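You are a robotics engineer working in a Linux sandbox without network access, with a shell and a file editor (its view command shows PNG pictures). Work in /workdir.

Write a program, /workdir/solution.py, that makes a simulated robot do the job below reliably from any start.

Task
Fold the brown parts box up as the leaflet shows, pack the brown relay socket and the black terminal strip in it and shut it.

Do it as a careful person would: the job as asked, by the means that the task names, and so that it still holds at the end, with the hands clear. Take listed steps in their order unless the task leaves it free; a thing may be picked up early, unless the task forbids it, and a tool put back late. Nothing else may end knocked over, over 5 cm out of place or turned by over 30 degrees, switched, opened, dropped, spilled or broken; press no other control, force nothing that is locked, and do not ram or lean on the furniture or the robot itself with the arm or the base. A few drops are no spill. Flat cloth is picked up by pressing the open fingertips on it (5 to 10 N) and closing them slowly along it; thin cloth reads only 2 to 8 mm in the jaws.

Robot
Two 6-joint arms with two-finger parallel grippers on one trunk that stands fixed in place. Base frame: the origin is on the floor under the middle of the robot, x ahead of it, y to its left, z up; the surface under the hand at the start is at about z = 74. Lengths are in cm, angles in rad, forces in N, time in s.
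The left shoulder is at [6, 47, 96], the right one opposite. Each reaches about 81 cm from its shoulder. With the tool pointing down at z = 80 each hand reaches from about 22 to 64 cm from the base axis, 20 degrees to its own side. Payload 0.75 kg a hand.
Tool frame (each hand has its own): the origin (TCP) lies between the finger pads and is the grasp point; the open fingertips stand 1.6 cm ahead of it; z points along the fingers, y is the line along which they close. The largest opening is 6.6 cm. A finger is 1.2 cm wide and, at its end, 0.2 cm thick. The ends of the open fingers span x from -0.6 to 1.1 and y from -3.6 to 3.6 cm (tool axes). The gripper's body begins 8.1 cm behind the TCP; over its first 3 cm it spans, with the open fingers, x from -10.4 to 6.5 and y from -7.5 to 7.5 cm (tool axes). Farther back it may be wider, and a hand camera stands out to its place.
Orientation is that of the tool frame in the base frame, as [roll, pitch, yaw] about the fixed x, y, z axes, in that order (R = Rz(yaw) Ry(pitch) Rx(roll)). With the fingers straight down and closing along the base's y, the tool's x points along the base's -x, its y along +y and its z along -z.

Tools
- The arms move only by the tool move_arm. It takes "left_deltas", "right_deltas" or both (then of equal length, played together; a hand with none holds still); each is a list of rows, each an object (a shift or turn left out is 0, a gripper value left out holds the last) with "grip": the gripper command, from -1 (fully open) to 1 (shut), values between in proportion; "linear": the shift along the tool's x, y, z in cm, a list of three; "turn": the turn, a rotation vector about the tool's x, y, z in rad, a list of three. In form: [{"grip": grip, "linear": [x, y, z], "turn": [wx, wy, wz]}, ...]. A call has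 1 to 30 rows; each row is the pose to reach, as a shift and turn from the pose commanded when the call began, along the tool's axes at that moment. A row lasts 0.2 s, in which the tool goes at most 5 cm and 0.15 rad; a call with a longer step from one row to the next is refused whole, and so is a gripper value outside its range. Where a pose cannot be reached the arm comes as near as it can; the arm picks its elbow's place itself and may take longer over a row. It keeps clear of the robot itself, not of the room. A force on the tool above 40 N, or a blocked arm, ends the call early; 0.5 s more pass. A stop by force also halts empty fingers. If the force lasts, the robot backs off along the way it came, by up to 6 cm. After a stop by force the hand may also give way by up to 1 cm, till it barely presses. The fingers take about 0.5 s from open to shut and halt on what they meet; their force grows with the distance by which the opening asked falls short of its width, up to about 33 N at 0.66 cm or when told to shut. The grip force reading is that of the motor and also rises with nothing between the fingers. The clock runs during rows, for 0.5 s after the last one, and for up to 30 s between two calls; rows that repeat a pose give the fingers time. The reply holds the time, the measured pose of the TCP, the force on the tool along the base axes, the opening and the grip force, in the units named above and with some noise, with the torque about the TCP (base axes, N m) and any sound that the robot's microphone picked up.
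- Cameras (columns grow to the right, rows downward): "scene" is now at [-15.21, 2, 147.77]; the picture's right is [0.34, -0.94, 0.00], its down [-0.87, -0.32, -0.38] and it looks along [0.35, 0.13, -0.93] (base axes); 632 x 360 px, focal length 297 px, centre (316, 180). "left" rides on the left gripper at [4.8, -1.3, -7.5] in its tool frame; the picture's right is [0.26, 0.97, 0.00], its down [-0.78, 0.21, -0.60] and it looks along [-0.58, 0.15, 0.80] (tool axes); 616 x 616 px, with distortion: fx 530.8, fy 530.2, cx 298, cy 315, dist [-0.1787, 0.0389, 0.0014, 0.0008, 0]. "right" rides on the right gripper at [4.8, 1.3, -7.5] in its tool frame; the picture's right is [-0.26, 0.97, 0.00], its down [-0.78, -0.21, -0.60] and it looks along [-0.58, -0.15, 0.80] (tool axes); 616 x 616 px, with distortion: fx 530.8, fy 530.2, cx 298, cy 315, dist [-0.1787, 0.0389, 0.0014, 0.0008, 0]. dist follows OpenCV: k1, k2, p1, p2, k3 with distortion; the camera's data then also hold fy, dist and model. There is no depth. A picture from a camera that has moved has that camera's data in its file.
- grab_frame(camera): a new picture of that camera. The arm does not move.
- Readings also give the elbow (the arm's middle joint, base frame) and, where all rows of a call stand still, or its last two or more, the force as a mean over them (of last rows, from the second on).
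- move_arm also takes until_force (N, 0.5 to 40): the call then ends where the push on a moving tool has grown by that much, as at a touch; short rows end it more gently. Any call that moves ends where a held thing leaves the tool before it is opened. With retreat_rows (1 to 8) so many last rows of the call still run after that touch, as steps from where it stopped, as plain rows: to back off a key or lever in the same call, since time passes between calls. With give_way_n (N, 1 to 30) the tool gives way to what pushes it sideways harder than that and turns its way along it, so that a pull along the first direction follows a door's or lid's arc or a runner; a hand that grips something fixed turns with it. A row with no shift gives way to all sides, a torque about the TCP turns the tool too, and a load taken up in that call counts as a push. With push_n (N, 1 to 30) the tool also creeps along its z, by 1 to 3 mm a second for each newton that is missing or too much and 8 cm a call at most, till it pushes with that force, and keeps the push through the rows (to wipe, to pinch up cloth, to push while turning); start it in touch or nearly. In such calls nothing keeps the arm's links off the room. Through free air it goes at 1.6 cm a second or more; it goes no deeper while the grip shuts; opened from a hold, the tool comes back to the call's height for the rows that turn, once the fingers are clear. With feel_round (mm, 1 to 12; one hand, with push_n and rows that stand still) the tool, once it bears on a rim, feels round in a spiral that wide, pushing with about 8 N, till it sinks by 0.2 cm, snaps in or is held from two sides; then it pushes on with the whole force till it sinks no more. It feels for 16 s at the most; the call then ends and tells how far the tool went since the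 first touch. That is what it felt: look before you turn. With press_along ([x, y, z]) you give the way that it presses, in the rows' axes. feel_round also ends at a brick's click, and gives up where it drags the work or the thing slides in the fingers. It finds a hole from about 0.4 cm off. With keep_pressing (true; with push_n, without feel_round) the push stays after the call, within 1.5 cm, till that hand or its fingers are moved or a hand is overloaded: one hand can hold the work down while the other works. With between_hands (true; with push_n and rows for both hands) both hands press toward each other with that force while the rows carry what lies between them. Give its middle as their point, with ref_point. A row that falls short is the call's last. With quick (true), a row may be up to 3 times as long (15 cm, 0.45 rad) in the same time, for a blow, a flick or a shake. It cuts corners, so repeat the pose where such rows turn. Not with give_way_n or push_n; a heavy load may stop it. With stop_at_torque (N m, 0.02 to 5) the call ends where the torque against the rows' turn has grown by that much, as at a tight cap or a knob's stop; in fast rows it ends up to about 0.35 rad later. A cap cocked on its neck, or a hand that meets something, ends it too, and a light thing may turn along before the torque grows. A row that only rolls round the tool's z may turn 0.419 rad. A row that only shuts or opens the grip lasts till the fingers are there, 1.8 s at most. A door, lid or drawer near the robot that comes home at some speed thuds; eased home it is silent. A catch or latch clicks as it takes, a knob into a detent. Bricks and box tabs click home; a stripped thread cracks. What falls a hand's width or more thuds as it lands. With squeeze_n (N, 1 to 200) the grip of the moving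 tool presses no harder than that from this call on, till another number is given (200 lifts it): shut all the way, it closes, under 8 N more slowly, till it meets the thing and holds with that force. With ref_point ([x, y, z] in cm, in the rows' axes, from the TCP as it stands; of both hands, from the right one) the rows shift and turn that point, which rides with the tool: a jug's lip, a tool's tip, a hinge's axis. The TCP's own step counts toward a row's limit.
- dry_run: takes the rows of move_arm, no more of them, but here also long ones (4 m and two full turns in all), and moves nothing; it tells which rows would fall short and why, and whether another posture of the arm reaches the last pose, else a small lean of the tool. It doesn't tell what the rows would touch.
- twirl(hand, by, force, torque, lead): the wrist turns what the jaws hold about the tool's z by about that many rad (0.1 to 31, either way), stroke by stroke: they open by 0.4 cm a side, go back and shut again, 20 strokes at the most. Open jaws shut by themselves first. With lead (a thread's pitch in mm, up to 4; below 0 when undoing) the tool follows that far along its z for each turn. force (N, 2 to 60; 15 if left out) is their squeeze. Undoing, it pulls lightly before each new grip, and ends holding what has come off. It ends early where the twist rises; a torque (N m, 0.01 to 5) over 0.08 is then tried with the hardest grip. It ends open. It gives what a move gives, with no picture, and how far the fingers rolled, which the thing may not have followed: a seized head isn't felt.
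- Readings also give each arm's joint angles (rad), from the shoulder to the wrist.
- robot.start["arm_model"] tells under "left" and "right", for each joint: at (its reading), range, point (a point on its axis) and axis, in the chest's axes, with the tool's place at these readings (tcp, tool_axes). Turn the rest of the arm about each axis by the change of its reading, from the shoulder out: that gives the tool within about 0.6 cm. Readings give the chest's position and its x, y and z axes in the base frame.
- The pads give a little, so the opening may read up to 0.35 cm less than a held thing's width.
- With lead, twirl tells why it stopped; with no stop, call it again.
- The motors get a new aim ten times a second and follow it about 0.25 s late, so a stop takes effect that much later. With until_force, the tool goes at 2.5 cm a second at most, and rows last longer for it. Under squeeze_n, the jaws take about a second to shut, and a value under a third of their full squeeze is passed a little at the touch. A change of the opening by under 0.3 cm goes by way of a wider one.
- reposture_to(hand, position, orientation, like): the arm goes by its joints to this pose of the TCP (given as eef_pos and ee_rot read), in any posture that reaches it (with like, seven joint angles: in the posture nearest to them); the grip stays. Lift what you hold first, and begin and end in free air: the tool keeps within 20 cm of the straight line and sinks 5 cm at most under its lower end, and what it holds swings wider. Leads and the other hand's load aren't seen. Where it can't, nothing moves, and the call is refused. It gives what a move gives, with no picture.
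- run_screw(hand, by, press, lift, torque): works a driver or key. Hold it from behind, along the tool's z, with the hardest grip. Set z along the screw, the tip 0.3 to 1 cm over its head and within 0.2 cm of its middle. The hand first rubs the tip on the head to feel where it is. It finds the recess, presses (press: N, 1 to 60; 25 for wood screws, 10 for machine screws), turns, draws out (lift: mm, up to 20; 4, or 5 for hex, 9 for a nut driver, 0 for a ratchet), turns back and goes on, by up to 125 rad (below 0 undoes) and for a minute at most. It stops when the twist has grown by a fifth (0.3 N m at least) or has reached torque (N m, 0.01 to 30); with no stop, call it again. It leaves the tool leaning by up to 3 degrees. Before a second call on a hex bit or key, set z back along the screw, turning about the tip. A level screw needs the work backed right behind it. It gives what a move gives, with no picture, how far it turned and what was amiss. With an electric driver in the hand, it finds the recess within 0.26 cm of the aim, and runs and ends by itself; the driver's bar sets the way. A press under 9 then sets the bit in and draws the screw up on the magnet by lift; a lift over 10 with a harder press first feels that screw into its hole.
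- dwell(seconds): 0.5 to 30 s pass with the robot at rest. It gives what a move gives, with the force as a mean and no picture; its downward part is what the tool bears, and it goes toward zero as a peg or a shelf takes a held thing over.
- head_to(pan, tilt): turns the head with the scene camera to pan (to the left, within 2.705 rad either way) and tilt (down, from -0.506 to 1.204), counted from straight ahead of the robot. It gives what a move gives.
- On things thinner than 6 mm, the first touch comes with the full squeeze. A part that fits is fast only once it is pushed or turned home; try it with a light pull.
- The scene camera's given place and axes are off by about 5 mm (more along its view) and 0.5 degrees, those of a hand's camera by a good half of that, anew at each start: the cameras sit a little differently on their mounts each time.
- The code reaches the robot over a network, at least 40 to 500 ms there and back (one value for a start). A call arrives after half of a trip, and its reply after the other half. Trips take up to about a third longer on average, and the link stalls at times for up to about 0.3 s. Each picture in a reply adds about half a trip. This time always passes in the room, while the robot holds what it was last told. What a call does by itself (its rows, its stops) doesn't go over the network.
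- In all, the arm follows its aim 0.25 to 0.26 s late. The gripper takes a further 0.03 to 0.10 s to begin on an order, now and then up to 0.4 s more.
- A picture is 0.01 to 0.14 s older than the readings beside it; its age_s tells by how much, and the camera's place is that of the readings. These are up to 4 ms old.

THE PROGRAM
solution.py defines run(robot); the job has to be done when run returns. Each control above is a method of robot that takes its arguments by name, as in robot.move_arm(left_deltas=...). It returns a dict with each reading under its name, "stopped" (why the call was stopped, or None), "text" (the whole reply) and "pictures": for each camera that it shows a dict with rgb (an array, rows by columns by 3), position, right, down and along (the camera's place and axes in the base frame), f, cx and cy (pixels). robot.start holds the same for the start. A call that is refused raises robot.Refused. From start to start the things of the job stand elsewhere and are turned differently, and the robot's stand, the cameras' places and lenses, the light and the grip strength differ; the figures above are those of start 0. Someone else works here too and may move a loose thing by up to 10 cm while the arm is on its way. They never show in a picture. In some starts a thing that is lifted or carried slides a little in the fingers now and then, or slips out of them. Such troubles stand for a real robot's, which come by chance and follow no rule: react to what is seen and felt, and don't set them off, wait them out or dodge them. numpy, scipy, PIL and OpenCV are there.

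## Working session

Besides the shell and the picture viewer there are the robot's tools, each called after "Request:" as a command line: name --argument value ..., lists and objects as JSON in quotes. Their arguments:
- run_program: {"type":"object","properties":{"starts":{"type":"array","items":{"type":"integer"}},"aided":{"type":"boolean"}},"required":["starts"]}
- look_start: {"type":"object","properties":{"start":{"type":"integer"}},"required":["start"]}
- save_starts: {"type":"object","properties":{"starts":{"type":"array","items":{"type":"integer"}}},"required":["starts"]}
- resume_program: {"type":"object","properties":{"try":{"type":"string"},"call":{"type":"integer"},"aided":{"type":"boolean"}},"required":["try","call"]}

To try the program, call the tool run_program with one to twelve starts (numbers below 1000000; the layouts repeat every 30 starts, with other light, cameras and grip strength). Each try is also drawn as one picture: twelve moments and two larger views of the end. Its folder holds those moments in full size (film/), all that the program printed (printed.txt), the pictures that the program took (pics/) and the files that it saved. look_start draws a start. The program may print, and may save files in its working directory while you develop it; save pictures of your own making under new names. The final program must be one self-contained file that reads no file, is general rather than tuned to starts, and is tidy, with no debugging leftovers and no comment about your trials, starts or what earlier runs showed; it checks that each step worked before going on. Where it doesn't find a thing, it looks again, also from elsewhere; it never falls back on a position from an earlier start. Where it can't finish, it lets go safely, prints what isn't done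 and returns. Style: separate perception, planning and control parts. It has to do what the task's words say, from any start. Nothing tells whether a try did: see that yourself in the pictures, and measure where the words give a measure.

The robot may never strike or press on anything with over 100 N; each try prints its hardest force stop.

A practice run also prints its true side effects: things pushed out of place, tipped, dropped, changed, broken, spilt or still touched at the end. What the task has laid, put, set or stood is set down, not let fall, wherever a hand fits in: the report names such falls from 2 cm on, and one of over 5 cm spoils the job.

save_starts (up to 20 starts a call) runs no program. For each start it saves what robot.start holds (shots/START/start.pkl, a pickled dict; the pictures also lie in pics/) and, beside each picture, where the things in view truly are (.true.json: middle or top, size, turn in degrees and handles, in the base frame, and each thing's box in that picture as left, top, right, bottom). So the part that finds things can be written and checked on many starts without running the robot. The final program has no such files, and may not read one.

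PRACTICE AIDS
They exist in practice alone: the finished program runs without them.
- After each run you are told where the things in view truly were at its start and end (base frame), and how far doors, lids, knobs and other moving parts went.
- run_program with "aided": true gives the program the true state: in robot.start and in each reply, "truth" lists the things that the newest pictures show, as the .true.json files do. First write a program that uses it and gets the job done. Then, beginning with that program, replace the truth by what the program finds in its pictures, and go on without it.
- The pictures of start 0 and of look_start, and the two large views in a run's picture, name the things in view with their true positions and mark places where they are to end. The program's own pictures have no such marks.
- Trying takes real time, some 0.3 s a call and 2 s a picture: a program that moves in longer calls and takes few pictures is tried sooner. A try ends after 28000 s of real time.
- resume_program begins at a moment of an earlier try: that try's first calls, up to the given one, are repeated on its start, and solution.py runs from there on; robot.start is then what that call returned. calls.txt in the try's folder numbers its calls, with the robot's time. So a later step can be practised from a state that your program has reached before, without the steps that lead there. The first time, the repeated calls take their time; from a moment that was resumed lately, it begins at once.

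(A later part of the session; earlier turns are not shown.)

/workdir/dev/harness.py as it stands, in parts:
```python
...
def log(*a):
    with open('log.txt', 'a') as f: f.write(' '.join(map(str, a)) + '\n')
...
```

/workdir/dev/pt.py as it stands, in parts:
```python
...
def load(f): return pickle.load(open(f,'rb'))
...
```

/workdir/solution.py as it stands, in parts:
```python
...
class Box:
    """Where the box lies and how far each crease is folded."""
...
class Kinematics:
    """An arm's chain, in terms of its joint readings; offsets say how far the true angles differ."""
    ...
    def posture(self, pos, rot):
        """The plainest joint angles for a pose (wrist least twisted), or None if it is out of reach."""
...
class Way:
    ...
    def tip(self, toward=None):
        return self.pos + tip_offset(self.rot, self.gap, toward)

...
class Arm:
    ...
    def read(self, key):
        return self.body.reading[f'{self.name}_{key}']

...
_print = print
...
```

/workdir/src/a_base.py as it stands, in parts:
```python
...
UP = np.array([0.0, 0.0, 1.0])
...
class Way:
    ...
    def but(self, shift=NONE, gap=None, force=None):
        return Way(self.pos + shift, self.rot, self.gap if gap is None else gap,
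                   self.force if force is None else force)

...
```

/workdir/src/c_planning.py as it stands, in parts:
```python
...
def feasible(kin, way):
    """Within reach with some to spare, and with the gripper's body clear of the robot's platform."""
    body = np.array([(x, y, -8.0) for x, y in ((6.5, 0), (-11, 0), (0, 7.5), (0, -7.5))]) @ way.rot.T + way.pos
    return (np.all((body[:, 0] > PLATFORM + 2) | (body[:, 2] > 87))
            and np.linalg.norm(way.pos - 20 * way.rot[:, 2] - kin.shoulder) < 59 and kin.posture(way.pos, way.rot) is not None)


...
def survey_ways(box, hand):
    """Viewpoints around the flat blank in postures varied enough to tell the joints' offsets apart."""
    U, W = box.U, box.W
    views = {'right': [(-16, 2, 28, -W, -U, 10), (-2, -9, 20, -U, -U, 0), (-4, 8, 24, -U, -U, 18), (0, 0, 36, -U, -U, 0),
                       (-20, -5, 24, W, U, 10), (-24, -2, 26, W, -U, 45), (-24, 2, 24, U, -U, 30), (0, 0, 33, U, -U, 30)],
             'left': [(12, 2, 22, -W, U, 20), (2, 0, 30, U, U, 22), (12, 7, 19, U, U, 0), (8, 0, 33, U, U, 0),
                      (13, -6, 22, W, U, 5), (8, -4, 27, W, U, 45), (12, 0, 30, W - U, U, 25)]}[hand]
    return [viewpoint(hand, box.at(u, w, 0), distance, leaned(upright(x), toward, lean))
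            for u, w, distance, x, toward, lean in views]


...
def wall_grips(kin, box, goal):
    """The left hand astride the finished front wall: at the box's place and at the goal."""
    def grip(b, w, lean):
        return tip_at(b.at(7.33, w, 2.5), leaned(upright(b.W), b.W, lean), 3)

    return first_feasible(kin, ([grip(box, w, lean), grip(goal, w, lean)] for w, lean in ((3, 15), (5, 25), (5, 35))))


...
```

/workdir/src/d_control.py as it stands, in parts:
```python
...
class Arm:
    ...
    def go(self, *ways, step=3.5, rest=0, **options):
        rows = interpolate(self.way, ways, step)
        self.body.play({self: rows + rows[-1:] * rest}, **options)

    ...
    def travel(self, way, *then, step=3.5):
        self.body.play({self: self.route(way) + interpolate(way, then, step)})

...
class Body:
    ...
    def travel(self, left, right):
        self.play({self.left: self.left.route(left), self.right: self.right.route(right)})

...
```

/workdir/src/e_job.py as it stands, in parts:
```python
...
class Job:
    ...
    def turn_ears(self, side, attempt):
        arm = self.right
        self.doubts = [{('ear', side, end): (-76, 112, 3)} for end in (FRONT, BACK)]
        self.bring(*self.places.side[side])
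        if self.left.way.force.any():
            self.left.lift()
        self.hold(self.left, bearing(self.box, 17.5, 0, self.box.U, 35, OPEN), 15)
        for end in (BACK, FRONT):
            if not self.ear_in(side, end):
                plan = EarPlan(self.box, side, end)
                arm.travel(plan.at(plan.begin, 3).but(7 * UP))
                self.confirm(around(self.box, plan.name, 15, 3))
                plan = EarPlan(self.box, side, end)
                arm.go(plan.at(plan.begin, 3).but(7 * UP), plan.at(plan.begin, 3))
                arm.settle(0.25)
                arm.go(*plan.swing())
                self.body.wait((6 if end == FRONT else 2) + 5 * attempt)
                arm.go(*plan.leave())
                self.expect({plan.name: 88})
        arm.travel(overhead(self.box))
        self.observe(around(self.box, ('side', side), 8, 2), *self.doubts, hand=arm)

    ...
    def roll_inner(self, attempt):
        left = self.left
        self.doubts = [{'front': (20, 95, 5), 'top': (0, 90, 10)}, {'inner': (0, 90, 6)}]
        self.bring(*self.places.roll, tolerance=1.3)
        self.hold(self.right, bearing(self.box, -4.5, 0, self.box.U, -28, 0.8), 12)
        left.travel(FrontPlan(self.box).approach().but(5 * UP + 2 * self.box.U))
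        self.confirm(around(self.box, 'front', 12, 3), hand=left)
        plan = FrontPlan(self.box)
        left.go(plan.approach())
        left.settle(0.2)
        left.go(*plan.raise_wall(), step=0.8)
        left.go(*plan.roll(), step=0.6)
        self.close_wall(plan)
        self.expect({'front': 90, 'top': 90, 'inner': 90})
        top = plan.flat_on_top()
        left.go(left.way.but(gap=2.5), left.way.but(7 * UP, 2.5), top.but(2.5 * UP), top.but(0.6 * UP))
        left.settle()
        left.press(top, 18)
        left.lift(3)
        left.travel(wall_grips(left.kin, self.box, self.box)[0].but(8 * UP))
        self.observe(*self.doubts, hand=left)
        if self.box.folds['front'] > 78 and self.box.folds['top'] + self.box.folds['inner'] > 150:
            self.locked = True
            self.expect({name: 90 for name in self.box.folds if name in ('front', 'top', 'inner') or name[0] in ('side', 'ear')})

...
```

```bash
        left.go(left.way.but(gap=0), rest=3)
        for up, lean in ((0.7, 5), (0.5, -2), (0.7, 5), (0.5, -2)):
            if left.read('finger_gap') > 1.0:
                left.go(plan.pinch(1.1, z + up, lean).but(gap=0), rest=3)
        left.go(plan.pinch(0.9, z, -2, -10 * UP).but(gap=0), rest=3)
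        closed = left.read('finger_gap') < 1.3
        left.go(plan.pinch(1.2, 1.0), plan.pinch(1.8, 1.0).but(0.3 * self.box.U), rest=1)
        if not closed:
            raise Trouble('the inner wall has jammed')

    # ------------------------------------------------------------------ back wall, wings and flap

    def hold_wall(self):
        if not self.left.way.force.any():
            self.left.travel(ledge(self.box, 7, 12))
            self.confirm()
            self.left.go(ledge(self.box, 7, 8), ledge(self.box, 6.6, 6.6))
            self.left.settle(0.25)
            self.left.press(ledge(self.box, 6.6, 5.9), 14)

    def lid_doubts(self):
        return [around(self.box, 'back', 16, 4) | around(self.box, 'lid', 12, 4), around(self.box, 'flap', 24, 3)]

    def raise_back(self, attempt):
        left, right = self.left, self.right
        self.doubts = [{'back': (0, 70, 5), 'lid': (0, 50, 5)}]
        self.clear(right)
        if left.way.force.any():
            left.lift()
        self.take(left, wall_grips, self.box.placed(*self.places.lid, SQUARE))
        self.observe()
        plan, grip = LidPlan(self.box), left.way
        outside = plan.under(3, OPEN).but(-6 * self.box.U)
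        right.travel(outside.but(10 * UP), outside)
        left.go(plan.tilted(grip))
        right.go(plan.under(3, OPEN), step=1.5)
        left.go(grip)
        self.let_go(left)
        self.hold_wall()
        plan = LidPlan(self.box)
        right.go(*plan.raise_back(), step=2.5)
        self.body.wait(6)
        right.go(*plan.leave_back())
        self.expect({'back': 45, 'lid': 30})
        self.observe(*self.doubts)

    def swing(self, at, begin, top, gap, seconds, end):
        """Pinch a panel at one angle, swing it to another, hold it there and let it come back."""
        arm = self.right
        arm.travel(drawn_back(at(begin, 4), 6), at(begin, 4))
        arm.settle(0.25)
        arm.go(at(begin, gap))
        arm.go(*[at(a, gap) for a in np.linspace(begin, top, math.ceil((top - begin) / 6.5) + 1)[1:]])
        self.body.wait(seconds)
        back = [at(a, 1.4) for a in np.linspace(top - 17, end + 8, 6)]
        arm.go(at(top - 10, 0.8), *back, at(end, 2.5), drawn_back(at(end, 2.5), 6))

    def fold_wing(self, side, attempt):
        name = ('wing', side)
        self.doubts = [*self.lid_doubts(), {name: (-10, 110, 3)}]
        self.bring(*self.places.lid, tolerance=1.5)
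        self.hold_wall()
        self.swing(partial(LidPlan(self.box).wing, side), self.box.folds[name], 151, 0, 8 + 6 * attempt, 88)
        self.expect({name: 88})
        self.observe(*self.doubts)

    def fold_flap(self, attempt):
        self.doubts = [self.lid_doubts()[0], {'flap': (-30, 100, 3)}]
        self.bring(*self.places.lid, tolerance=1.5)
        self.hold_wall()
        self.swing(LidPlan(self.box).flap, self.box.folds['flap'], 108, 0.33, 2 + 4 * attempt, 66)
        self.expect({'flap': 54, 'back': 56 - self.box.folds['lid']})
        self.observe(*self.doubts)

    # ------------------------------------------------------------------ packing and shutting

    def loose_parts(self):
        """The parts that the head sees outside the box, those on the board first."""
        self.withdraw_gently()
        self.observe()
        parts = [part for part in find_parts(self.look('scene'), (45, 10), 42, 4)
                 if np.linalg.norm((part.foot - self.left.kin.shoulder)[:2]) < 76 and not self.box.holds(part.foot)]
        return sorted(parts, key=lambda part: (-part.foot[2], np.linalg.norm(part.foot - self.box.origin)))

    def withdraw_gently(self):
        if self.left.way.force.any():
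            self.left.lift()
        self.body.travel(REST['left'], REST['right'])

    def examine(self, part):
        """The part as the left hand's camera shows it from close by, or None if it is none."""
        for way in part_viewpoints(self.left.kin, part)[:3]:
            self.left.travel(way)
            seen = [p for p in find_parts(self.look('left'), part.foot, 9, 12) if 3.9 < p.size[0] < 6 and 2.1 < p.size[1] < 5.4]
            seen = min(seen, key=lambda p: np.linalg.norm(p.foot - part.foot), default=None)
            if seen and np.linalg.norm(seen.foot - part.foot) < 3:
                return seen
        return None

    def pack(self, attempt):
        left = self.left
        self.doubts = self.lid_doubts()
        self.bring(*self.places.lid, tolerance=1.5)
        part = next(filter(None, map(self.examine, self.loose_parts())), None)
        if part is None:
            raise Trouble('no part is in sight')
        plan = PackPlan(left.kin, self.box, part, (3.4, -3.4)[len(self.packed)])
        left.travel(plan.grip.but(6 * UP), plan.grip.but(2.5 * UP))
        left.settle()
        left.go(plan.grip, step=1.5)
        left.settle()
        left.go(left.way.but(gap=0), squeeze_n=25, rest=2)
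        width = left.read('finger_gap')
        if not 2 < width < 5.8:
            left.go(plan.grip, squeeze_n=200)
            raise Trouble('the part is not in the jaws')
        low, over = plan.carry()
        for ways in ([left.way.but(2.8 * UP)], [low], over):
            left.go(*ways, step=2.5)
            if left.read('finger_gap') < width - 1.2:
                raise Trouble('the part has slipped out')
        left.go(plan.drop.but(0.8 * UP), step=1.5)
        left.settle(0.25)
        left.go(plan.drop.but(force=-2 * UP), step=0.4, rest=1)
        loose = left.way.but(gap=min(OPEN, width + 1.0), force=NONE)
        left.go(loose, rest=2, squeeze_n=200)
        left.go(drawn_back(loose, 3), drawn_back(loose, 3).but(8 * UP))
        self.packed.append(part)

    def is_shut(self):
        return self.box.folds['back'] > 80 and self.box.folds['back'] + self.box.folds['lid'] > 170

    def shut(self, attempt):
        left, right = self.left, self.right
        self.doubts = [{'back': (10, 95, 5), 'lid': (15, 100, 5)}, {'flap': (-10, 110, 4)}]
        self.observe(*self.lid_doubts())
        self.bring(*self.places.lid, tolerance=1.5)
        self.hold_wall()
        plan, flap = ShutPlan(self.box), self.box.folds['flap']
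        right.travel(*plan.approach())
        right.go(*plan.raise_back(), step=1)
        right.go(*plan.lower_lid(), step=0.5)
        right.settle()
        self.expect({'back': 90, 'lid': 61})
        self.observe(*self.lid_doubts())
        plan, U = ShutPlan(self.box), self.box.U
        left.go(left.way.but(0.5 * UP, force=NONE), left.way.but(1.5 * UP + 4.5 * U, force=NONE), plan.horn(61, flap, push=0).but(1.5 * U))
        self.body.both([plan.horn(61, a, push=np.interp(a, (flap, flap + 25), (0, 3))) for a in np.linspace(flap, 103, 8)],
                       [plan.cradle(61, force, min(3, force)) for force in np.linspace(2, 4.5, 8)], step=1.5)
        self.body.both([plan.horn(65, 105, 6.2), plan.horn(70, 105, 6.2), plan.horn(70, 104, 6.2)],
                       [plan.cradle(66, 6, 3), plan.cradle(72, 7, 3), plan.cradle(77, 7, 3)], step=0.3)
        right.settle()
        self.body.both([left.way.but(1.5 * U + 0.5 * UP, force=NONE), ledge(self.box, 11, 9, 0)], [plan.cradle(78, 5)], step=1.5)
        right.go(plan.cradle(83, 6), plan.cradle(90, 7), step=0.5, rest=2)
        self.expect({'lid': 90, 'flap': 90})
        top = ledge(self.box, 4.5, 5.9, 0)
        left.go(top.but(4 * UP), top.but(UP))
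        left.press(top, 10)
        self.body.wait(15)
        right.go(drawn_back(right.way, 6))
        self.withdraw_gently()
        self.body.wait(4)
        self.observe(*self.doubts)


def run(robot):
    job = Job(robot)
    steps = job.steps()
    for index, step in enumerate(steps):
        try:
            job.work(*step)
        except Trouble:
            job.withdraw()
            print('Not done:', ', '.join(dict.fromkeys(what for what, *_ in steps[index:])))
            return
    print('The box is folded, packed and shut.')
E
python3 - <<'E'
p='/workdir/src/a_base.py'; s=open(p).read()
s=s.replace("import re\n","import re\nfrom functools import partial\n").replace("from scipy import ndimage\nfrom scipy.optimize import least_squares\n","")
s=s.replace('''    def corners(self):
        return [''','''    def holds(self, point):
        u, w, _ = (point - self.origin) @ self.rot
        return abs(u) < 7.5 and abs(w) < 9

    def corners(self):
        return [''')
open(p,'w').write(s)
E
cat > dev/harness.py <<'E'


# ---------------- development harness (not part of the final program) ----------------
import pickle, base64, io, sys
np.set_printoptions(precision=2, suppress=True, linewidth=200)
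FAKE = False; RESUME = None; LAST = 99; LOG = []; QUIET = True
TN = {'right side': ('side', 1), 'left side': ('side', -1), 'right front ear': ('ear', 1, 1), 'left front ear': ('ear', -1, 1),
      'right back ear': ('ear', 1, -1), 'left back ear': ('ear', -1, -1), 'front wall': 'front', 'wall top': 'top', 'inner wall': 'inner',
      'back wall': 'back', 'lid': 'lid', 'right lid wing': ('wing', 1), 'left lid wing': ('wing', -1), 'lid flap': 'flap'}
def short(k):
    return k[:2] if isinstance(k, str) else k[0][0] + 'NF'[k[1] < 0] + ('fb'[k[2] < 0] if len(k) > 2 else '')
def log(*a):
    with open('log.txt', 'a') as f: f.write(' '.join(map(str, a)) + '\n')
_print = print
def print(*a):
    log('!!', *a); _print(*a)
def where():
    f = sys._getframe(); names = []
    while f:
        if f.f_code.co_name in vars(Job) and f.f_code.co_name not in ('work', 'look', 'observe', '__init__') and isinstance(f.f_locals.get('self'), Job): names.append(f'{f.f_code.co_name}')
        f = f.f_back
    return '<'.join(names[:2])
class Spy:
    def __init__(s, robot):
        s.r = robot; s.start = robot.start; s.n = 0; s.T = {}; s.Refused = robot.Refused; s.t = 0; s.take(robot.start); s.fresh = {}
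    def take(s, r):
        t = r.get('truth'); t = t['things'] if isinstance(t, dict) else t or []
        s.fresh = {x['name']: x for x in t}; s.T.update(s.fresh)
    def __getattr__(s, name):
        f = getattr(s.r, name)
        def call(**kw):
            try: r = f(**kw)
            except s.Refused as e: log('REFUSED', name, e); raise
            s.n += 1; s.t = r.get('t', s.t)
            if name == 'grab_frame': s.take(r)
            else:
                s.last = r
                extra = [l for l in r['text'].split('\n') if l and not l.startswith(('t:', 'left_', 'right_', 'chest', 'head', 'truth')) and 'joints allow' not in l]
                extra = [l for l in extra if 'stops so far' not in l or 'stopped' in l]
                if extra and name in ('move_arm', 'reposture_to'): log(f'  >>[{s.n}]', where(), ' | '.join(extra)[:250])
            return r
        return call
    def true_box(s):
        if 'brown parts box' not in s.T: return None
        t = s.T['brown parts box']; b = Box(t['centre'][0], t['centre'][1], wrap(t['yaw'] - 90))
        for n, x in s.T.items():
            if n[16:] in TN: b.folds[TN[n[16:]]] = x['now']
        return b
def state(b): return (b.x, b.y, b.heading, b.folds) if b else None
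def tell(job, tag, keys=()):
    spy = job.body.robot; t = spy.true_box(); b = job.box
    if b is None: return
    if t is None: return log(f'#{spy.n} t{spy.t:.0f} {tag} ({b.x:.1f},{b.y:.1f},{b.heading:.0f})', ' '.join(f'{short(k)}={b.folds[k]:.0f}' for k in keys))
    keys = list(dict.fromkeys([*keys, *[k for k in b.folds if abs(b.folds[k] - t.folds[k]) > 8]])); tilt = spy.T['brown parts box']['tilt']
    log(f'#{spy.n} t{spy.t:.0f} {tag} ({t.x:.1f}{b.x - t.x:+.2f},{t.y:.1f}{b.y - t.y:+.2f},{t.heading:.0f}{wrap(b.heading - t.heading):+.1f}' + (f',tilt{tilt}' if tilt else '') + ')',
        ' '.join(f'{short(k)}{t.folds[k]:.0f}{b.folds[k] - t.folds[k]:+.0f}' for k in keys))
_observe, _look, _play = Job.observe, Job.look, Body.play
def observe(self, *doubts, hand=None):
    if FAKE: return
    before = state(self.box)
    try: _observe(self, *doubts, hand=hand)
    finally:
        tell(self, where() + ('+' + hand.name[0] if hand else ''), [k for d in doubts for k in d])
        keep(dict(kind='observe', n=self.body.robot.n, where=where(), before=before, after=state(self.box), doubts=doubts, hand=hand and hand.name))
def keep(item):
    with open('log.pkl', 'ab') as f: pickle.dump(item, f)
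def look(self, camera):
    v = _look(self, camera); spy = self.body.robot
    keep(dict(kind='look', n=spy.n, where=where(), cam=camera, joints=v.joints, gap=v.kin and getattr(self.body, camera).read('finger_gap'), errors=self.eyes.errors, gains=self.eyes.gains,
              box=state(self.box), true=state(spy.true_box()), T={k: x for k, x in spy.T.items() if not k.startswith('brown parts box ')}))
    return v
def play(self, rows, **options):
    try: _play(self, rows, **options)
    finally:
        if not FAKE:
            for arm in rows:
                m = arm.measured()
                with open('moves.txt', 'a') as f: f.write(f"{self.robot.n} {where()} {arm.name[0]} tip{m.tip().round(1)} e{(m.pos - arm.way.pos).round(2)} r{np.degrees(log_rot(m.rot @ arm.way.rot.T)).round(1)} F{arm.read('wrist_force')} g{m.gap} f{arm.read('finger_force')}\n")
Job.observe, Job.look, Body.play = observe, look, play
def dump_state(job):
    class P(pickle.Pickler):
        def reducer_override(s, o):
            if isinstance(o, type) and globals().get(o.__name__) is o and o.__module__ == Box.__module__: return eval, (o.__name__,)
            return NotImplemented
    f = io.BytesIO(); P(f).dump(job); return f.getvalue()
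def save_state(job, index, what):
    spy = job.body.robot; job.body.robot = None; rd = job.body.reading
    job.body.reading = {k: v for k, v in rd.items() if k not in ('pictures', 'truth')}
    st = dump_state(job); job.body.robot = spy; job.body.reading = rd
    if not FAKE: pickle.dump((st, index, spy.n, spy.T), open(f'state_{index}.pkl', 'wb'))
    log(f'== {index} {what} call {spy.n} t{spy.t:.0f}')
def load_state(robot):
    class U(pickle.Unpickler):
        def find_class(s, m, n):
            return (lambda name: globals()[name]) if n == 'eval' else super().find_class(m, n)
    st, index, n, T = pickle.loads(base64.b64decode(RESUME))
    job = U(io.BytesIO(st)).load(); spy = Spy(robot); spy.T = T; spy.n = n; spy.last = job.body.reading; job.body.robot = spy
    return job, index
def run(robot):
    global JOB
    JOB, first = load_state(robot) if RESUME else (Job(Spy(robot)), 0)
    steps = JOB.steps()
    for index, step in list(enumerate(steps))[first:]:
        save_state(JOB, index, step[0])
        if index > LAST: return
        try: JOB.work(*step)
        except Trouble:
            JOB.withdraw(); print('Not done from', index, step[0]); return
        if index == 1 and not FAKE:
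            for c, e in JOB.eyes.errors.items(): log('  ', c, e[:3], np.degrees(e[3:6]), np.degrees(e[6:]))
            tell(JOB, 'calibrated'); log('  ', vars(JOB.places))
    print('DONE')
E
cat > dev/mk.py <<'E'
# build solution.py: mk.py [final] [last=N] [resume=RUN:step] [extra.py]
import sys,glob,base64,pickle
A=sys.argv[1:]; fs=sorted(glob.glob('/workdir/src/*.py'))+([] if 'final' in A else ['/workdir/dev/harness.py'])+[a for a in A if a.endswith('.py')]
s=''.join(open(f).read() for f in fs)
for a in A:
    if a.startswith('last='): s+=f'\nLAST={a[5:]}\n'
    if a.startswith('resume='):
        run,stage=a[7:].split(':'); d=glob.glob(f'/workdir/runs/{run}*')[0]; raw=open(f'{d}/state_{stage}.pkl','rb').read()
        s+=f'\nRESUME={base64.b64encode(raw)!r}\n'; print('resume',d.split('/')[-1],'call',pickle.loads(raw)[2])
open('/workdir/solution.py','w').write(s); compile(s,'solution.py','exec')
E
python3 dev/mk.py; wc -l solution.py
python3 - <<'E'
s=open('/workdir/dev/dry.py').read()
a=s.index("f=Fake(); G['FAKE']=True")
s=s[:a]+'''f=Fake(); G['FAKE']=True; OUT=[]
G['log']=lambda *a: print(*a); G['_print']=lambda *a:None; G['keep']=lambda i:None
Job=G['Job']; T={t['name']:t for t in f.start['truth']}; np_=np
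def survey(self,attempt):
    self.doubts=[]; v=self.eyes.view('scene',f.start['pictures']['scene']); self.box=self.body.robot.true_box(); self.places=G['Places'](G['Surroundings'](v,self.box)); self.body.travel(G['REST']['left'],G['REST']['right'])
    if self.places.roll[1]<-10 or self.places.front[1]<-19: print('!!',vars(self.places))
Job.survey=survey; Job.look=lambda s,c:None; G['agreement']=lambda *a:(1,100); G['Eyes'].calibrate=lambda s,b,v:(print('!! views',len(v)) if len(v)<16 else 0,b)[1]
P0=G['Places']; G['Surroundings0']=G['Surroundings']
cal0=Job.calibrate
def cal(self,a):
    p=self.places; G['Surroundings']=lambda *a:None; G['Places']=lambda *a:p; cal0(self,a)
Job.calibrate=cal
PARTS=[G['Part'](T[k]['centre'],75,T[k]['yaw']+o,np.array(z)) for k,o,z in(('brown relay socket',90,(5.2,4.6)),('black terminal strip',0,(4.8,3))) if k in T]
G['find_parts']=lambda v,c,*a:PARTS[len(G['JOB'].packed):] or PARTS
o=io.StringIO()
try:
    with contextlib.redirect_stdout(o): G['run'](f)
    end=f"dry end t {f.cur['t']} calls {f.calls}"
except Exception:
    import traceback; end=''.join(l for l in traceback.format_exc().splitlines(True) if 'File' in l or not l.startswith(' '))[-600:]
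print('\\n'.join(l for l in o.getvalue().split('\\n') if l.startswith('!!') or len(sys.argv)>2)); print(end)
'''
s=s.replace("s.cur[h+'_finger_gap']=round(g,2)","s.cur[h+'_finger_gap']=max(round(g,2),{'prise':5.5,'pack':4.6}.get(G['where']().split('<')[0],0))")
s=s.replace("""            f=sys._getframe(); names=[]
            while f:
                if f.f_globals is G and f.f_code.co_name not in('call','play','go','run','<lambda>'): names.append(f'{f.f_code.co_name}')
                f=f.f_back
""","").replace("'<'.join(names[:2])","G['where']()")
s=s.replace("            job=G.get('JOB')","""            for k in('brown relay socket','black terminal strip'):
                if k in T and 'pack' not in G['where'](): note(h[0]+'~part',sdf(P-[*T[k]['centre'][:2],0],((-2.7,2.7),(-2.7,2.7),(74,76.8)))-r,N)
            job=G.get('JOB')""")
open('/workdir/dev/dry.py','w').write(s)
E
time python3 dev/dry.py 24 v
```

```text
1840 solution.py
== 0 finding the blank call 2 t0
== 1 lining the blank up call 3 t4
!! 11 calibrate r~plat:finger=1.4
!! views 14

Traceback (most recent call last):
  File "/workdir/dev/dry.py", line 82, in <module>
  File "<string>", line 1832, in run
  File "<string>", line 1817, in save_state
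  File "<string>", line 1813, in dump_state
_pickle.PicklingError: Can't pickle <class 'sol.Places'>: import of module 'sol' failed

real	0m6.112s
user	0m5.722s
sys	0m0.174s
```

```bash
cd /workdir; wc -l src/*; sed -i "s/^G\['log'\]=lambda/G['dump_state']=lambda j:b''; G['log']=lambda/" dev/dry.py; time python3 dev/dry.py 24 v
```

```text
  279 src/a_base.py
  392 src/b_perception.py
  354 src/c_planning.py
  179 src/d_control.py
  524 src/e_job.py
 1728 total
== 0 finding the blank call 2 t0
== 1 lining the blank up call 3 t4
!! 11 calibrate r~plat:finger=1.4
!! views 14
== 2 raising a side call 26 t67
!! 37 fold_over<raise_side r~leaf:finger=1.5
== 3 raising a side call 46 t116
== 4 turning the ears in call 73 t171
!! 79 turn_ears r~d405:d405=0.4
== 5 turning the ears in call 87 t224
!! 97 turn_ears r~d405:rail=0.1 r~d405:cam=0.2
!! 98 turn_ears r~d405:rail=0.2
== 6 raising the front wall call 107 t283
== 7 rolling the inner wall over call 123 t316
!! 120 roll_inner l~in:rail=1.4
!! rolling the inner wall over: it is out of reach
!! rolling the inner wall over: it is out of reach
!! rolling the inner wall over: it is out of reach
!! rolling the inner wall over: it is out of reach
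!! Not done from 7 rolling the inner wall over

dry end t 495.8 calls 198
real	0m28.158s
user	0m27.039s
sys	0m0.122s
```

```bash
cd /workdir; sed -i 's/for w, lean in ((3, 15), (5, 25), (5, 35)))/for w, lean in ((1.5, 15), (3, 25), (3, 35)))/' src/c_planning.py; sed -i 's/bearing(self.box, 17.5, 0, self.box.U, 35, OPEN), 15)/bearing(self.box, 18.2, 0, self.box.U, 38, OPEN), 15)/' src/e_job.py; python3 dev/mk.py; python3 - <<'E'
import pickle
exec(open('/workdir/solution.py').read())
st=pickle.load(open('/workdir/shots/24/start.pkl','rb'))
for h in('right','left'):
    K=Kinematics(st['arm_model'][h])
    for y in (-19,-22):
      for w in survey_ways(Box(34.5,y,90),h): q=K.posture(w.pos,w.rot); _print(h,w.tip().round(0),feasible(K,w),round(np.linalg.norm(w.pos-20*w.rot[:,2]-K.shoulder)),q)
E
python3 dev/dry.py 24 v
```

```text
right [ 44. -40.  87.] False 40 None
right [ 42. -28.  81.] True 41 [ 0.49  0.4   1.84 -0.    0.89 -1.08]
right [ 24. -35.  81.] True 20 [ 0.3  -0.11  2.67  0.59  0.56 -1.77]
right [ 30. -35.  94.] True 33 [ 0.46 -0.22  2.17 -0.    1.18 -1.12]
right [ 30. -35.  84.] True 30 [ 0.57  0.05  2.29 -0.19  0.91  0.7 ]
right [ 26. -49.  84.] True 27 [-0.72  0.16  2.41  0.6   1.22 -1.12]
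right [ 35. -40.  87.] True 31 [-0.14  0.02  2.27  0.62  1.02  1.06]
right [ 38. -15.  96.] True 43 [0.58 0.14 1.77 0.52 0.99 1.91]
right [ 44. -43.  87.] True 40 [0.   0.23 1.91 0.21 1.02 3.03]
right [ 42. -31.  81.] True 40 [ 0.43  0.37  1.9  -0.    0.87 -1.15]
right [ 24. -38.  81.] True 19 [ 0.14 -0.13  2.7   0.57  0.61 -1.91]
right [ 30. -38.  94.] True 32 [ 0.35 -0.26  2.21 -0.    1.19 -1.22]
right [ 30. -38.  84.] True 29 [ 0.48  0.01  2.34 -0.2   0.88  0.62]
right [ 26. -52.  84.] True 29 [-0.8   0.21  2.33  0.54  1.27 -1.14]
right [ 35. -43.  87.] True 31 [-0.24  0.04  2.25  0.59  1.07  0.99]
right [ 38. -18.  96.] True 41 [0.51 0.09 1.83 0.54 1.01 1.83]
left [41. -2. 81.] True 54 [ 0.88  0.82  1.1   0.27  0.96 -2.39]
left [31.  1. 83.] True 47 [ 0.99  0.54  1.58  0.31  0.73 -0.78]
left [26. -1. 80.] True 52 [ 1.18  0.74  1.27 -0.    1.14 -0.4 ]
left [31.  4. 91.] True 53 [ 1.05  0.55  1.21 -0.    1.38 -0.52]
left [32. -7. 83.] False 59 [1.1  1.03 0.61 0.04 1.42 1.1 ]
left [27. -4. 85.] True 42 [ 1.03  0.49  1.8   1.22  0.4  -0.02]
left [ 28. -11.  92.] True 56 [1.15 0.69 1.01 0.2  1.05 1.87]
left [41. -5. 81.] True 57 [ 0.92  0.93  0.9   0.24  1.04 -2.32]
left [31. -2. 83.] True 49 [ 1.02  0.62  1.44  0.28  0.78 -0.72]
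left [26. -4. 80.] True 55 [ 1.2   0.84  1.07 -0.    1.23 -0.38]
left [31.  1. 91.] True 56 [ 1.08  0.66  1.02 -0.    1.46 -0.49]
left [ 32. -10.  83.] False 62 None
left [27. -7. 85.] True 45 [1.06 0.55 1.68 1.09 0.4  0.14]
left [ 28. -14.  92.] True 58 [1.17 0.83 0.75 0.18 1.17 1.92]
== 0 finding the blank call 2 t0
== 1 lining the blank up call 3 t4
!! 11 calibrate r~plat:finger=1.4
!! views 14
== 2 raising a side call 26 t67
!! 37 fold_over<raise_side r~leaf:finger=1.5
== 3 raising a side call 46 t116
== 4 turning the ears in call 73 t171
!! 79 turn_ears r~d405:d405=1.4
== 5 turning the ears in call 87 t224
!! 97 turn_ears r~d405:cam=1.1 r~d405:rail=1.2
!! 98 turn_ears r~d405:rail=0.8
== 6 raising the front wall call 107 t283
== 7 rolling the inner wall over call 123 t316
!! 120 roll_inner l~in:rail=1.4
!! 129 roll_inner l~plat:finger=-1.8
== 8 raising the back wall call 138 t354
== 9 folding a wing call 156 t394
!! 149 swing<fold_wing r~fl:rail=-0.1
!! 150 swing<fold_wing r~fl:rail=-0.0
== 10 folding a wing call 161 t419
!! 153 swing<fold_wing r~fl:rail=-0.1
!! 154 swing<fold_wing r~fl:rail=-0.0
== 11 folding the flap call 166 t441
== 12 packing a part call 171 t454
!! 169 pack l~to:cam=1.3 l~fr:cam=1.4 l~in:cam=1.5
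!! 170 pack l~to:cam=1.3 l~fr:cam=1.4 l~in:cam=1.5
== 13 packing a part call 184 t479
!! 181 pack l~to:cam=1.3 l~fr:cam=1.4 l~in:cam=1.5
!! 182 pack l~to:cam=1.3 l~fr:cam=1.4 l~in:cam=1.5
== 14 shutting the lid call 196 t502
!! 188 shut r~li:brk=-0.1 r~li:d405=-0.1 r~li:rail=-0.1 r~li:stalk=-0.1
!! 189 shut r~fl:arm=-0.3 r~li:motor=-0.1 r~fl:motor=-0.1 r~li:rail=-0.1
!! DONE

dry end t 555.0 calls 199
```

```bash
cd /workdir; python3 - <<'E'
p='src/c_planning.py'; s=open(p).read()
s=s.replace("(-16, 2, 28, -W, -U, 10)","(-14, 3, 28, -W - 0.4 * U, -U, 10)").replace("(-4, 8, 24, -U, -U, 18)","(-4, 4, 24, -U, -U, 18)").replace("(-24, -2, 26, W, -U, 45)","(-22, -6, 26, W, -U, 45)").replace("(13, -6, 22, W, U, 5)","(14, -5, 22, W, U, 18)")
open(p,'w').write(s)
p='src/e_job.py'; s=open(p).read()
s=s.replace("left.travel(wall_grips(left.kin, self.box, self.box)[0].but(8 * UP))","left.go(wall_grips(left.kin, self.box, self.box)[0].but(8 * UP))")
open(p,'w').write(s)
E
python3 dev/mk.py
for n in 6 0; do (TOL=0.7 python3 dev/dry.py $n > tmp/d$n.txt 2>&1 &) ; done; sleep 45; for n in 29 2; do (TOL=0.7 python3 dev/dry.py $n > tmp/d$n.txt 2>&1 &) ; done; sleep 45; for n in 6 0 29 2; do echo "-- $n"; grep -v "fold_wing r~fl\|shut r~" tmp/d$n.txt; done
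```

```text
-- 6
!! {'side': {-1: (34.5, -21.5), 1: (40.3, -21.5)}, 'front': (32.0, -21.5), 'roll': (31.0, -12.0), 'lid': (35.5, -12.0)}
!! 74 hold<turn_ears l~part:cam=0.5
!! packing a part: it is out of reach
!! packing a part: it is out of reach
!! packing a part: it is out of reach
!! packing a part: it is out of reach
!! packing a part: it is out of reach
!! packing a part: it is out of reach
!! Not done from 13 packing a part
dry end t 556.0 calls 219
-- 0
!! DONE
dry end t 558.9 calls 201
-- 29
!! {'side': {-1: (34.5, -19.0), 1: (40.3, -19.0)}, 'front': (32.0, -21.0), 'roll': (31.0, -10.0), 'lid': (35.5, -10.0)}
!! 74 hold<turn_ears l~part:cam=0.5
!! 108 raise_front l~part:finger=0.6
!! DONE
dry end t 557.9 calls 201
-- 2
!! DONE
dry end t 559.9 calls 201
```

```bash
cd /workdir && wc -l src/*.py dev/*.py && ls runs | tail -5
```

```text
   279 src/a_base.py
   392 src/b_perception.py
   354 src/c_planning.py
   179 src/d_control.py
   524 src/e_job.py
    18 dev/a2.py
    19 dev/a3.py
    28 dev/a4.py
    17 dev/a5.py
    26 dev/cal1.py
    23 dev/cal2.py
    52 dev/cal3.py
    86 dev/dry.py
    15 dev/e1.py
    28 dev/e2.py
    37 dev/e3.py
    15 dev/e4.py
    52 dev/fit0.py
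    24 dev/fr1.py
   112 dev/harness.py
    24 dev/kin.py
    24 dev/lay.py
    59 dev/lib0.py
   122 dev/lib1.py
    10 dev/mk.py
    29 dev/pt.py
    23 dev/show.py
    19 dev/t1.py
    15 dev/vis.py
    70 dev/wrap.py
   215 dev/x1.py
   215 dev/x1_ok050.py
    20 dev/x2.py
    27 dev/x3.py
    24 dev/x4.py
  3176 total
046_start24
047_start24
048_start24
049_start24
050_start24
```

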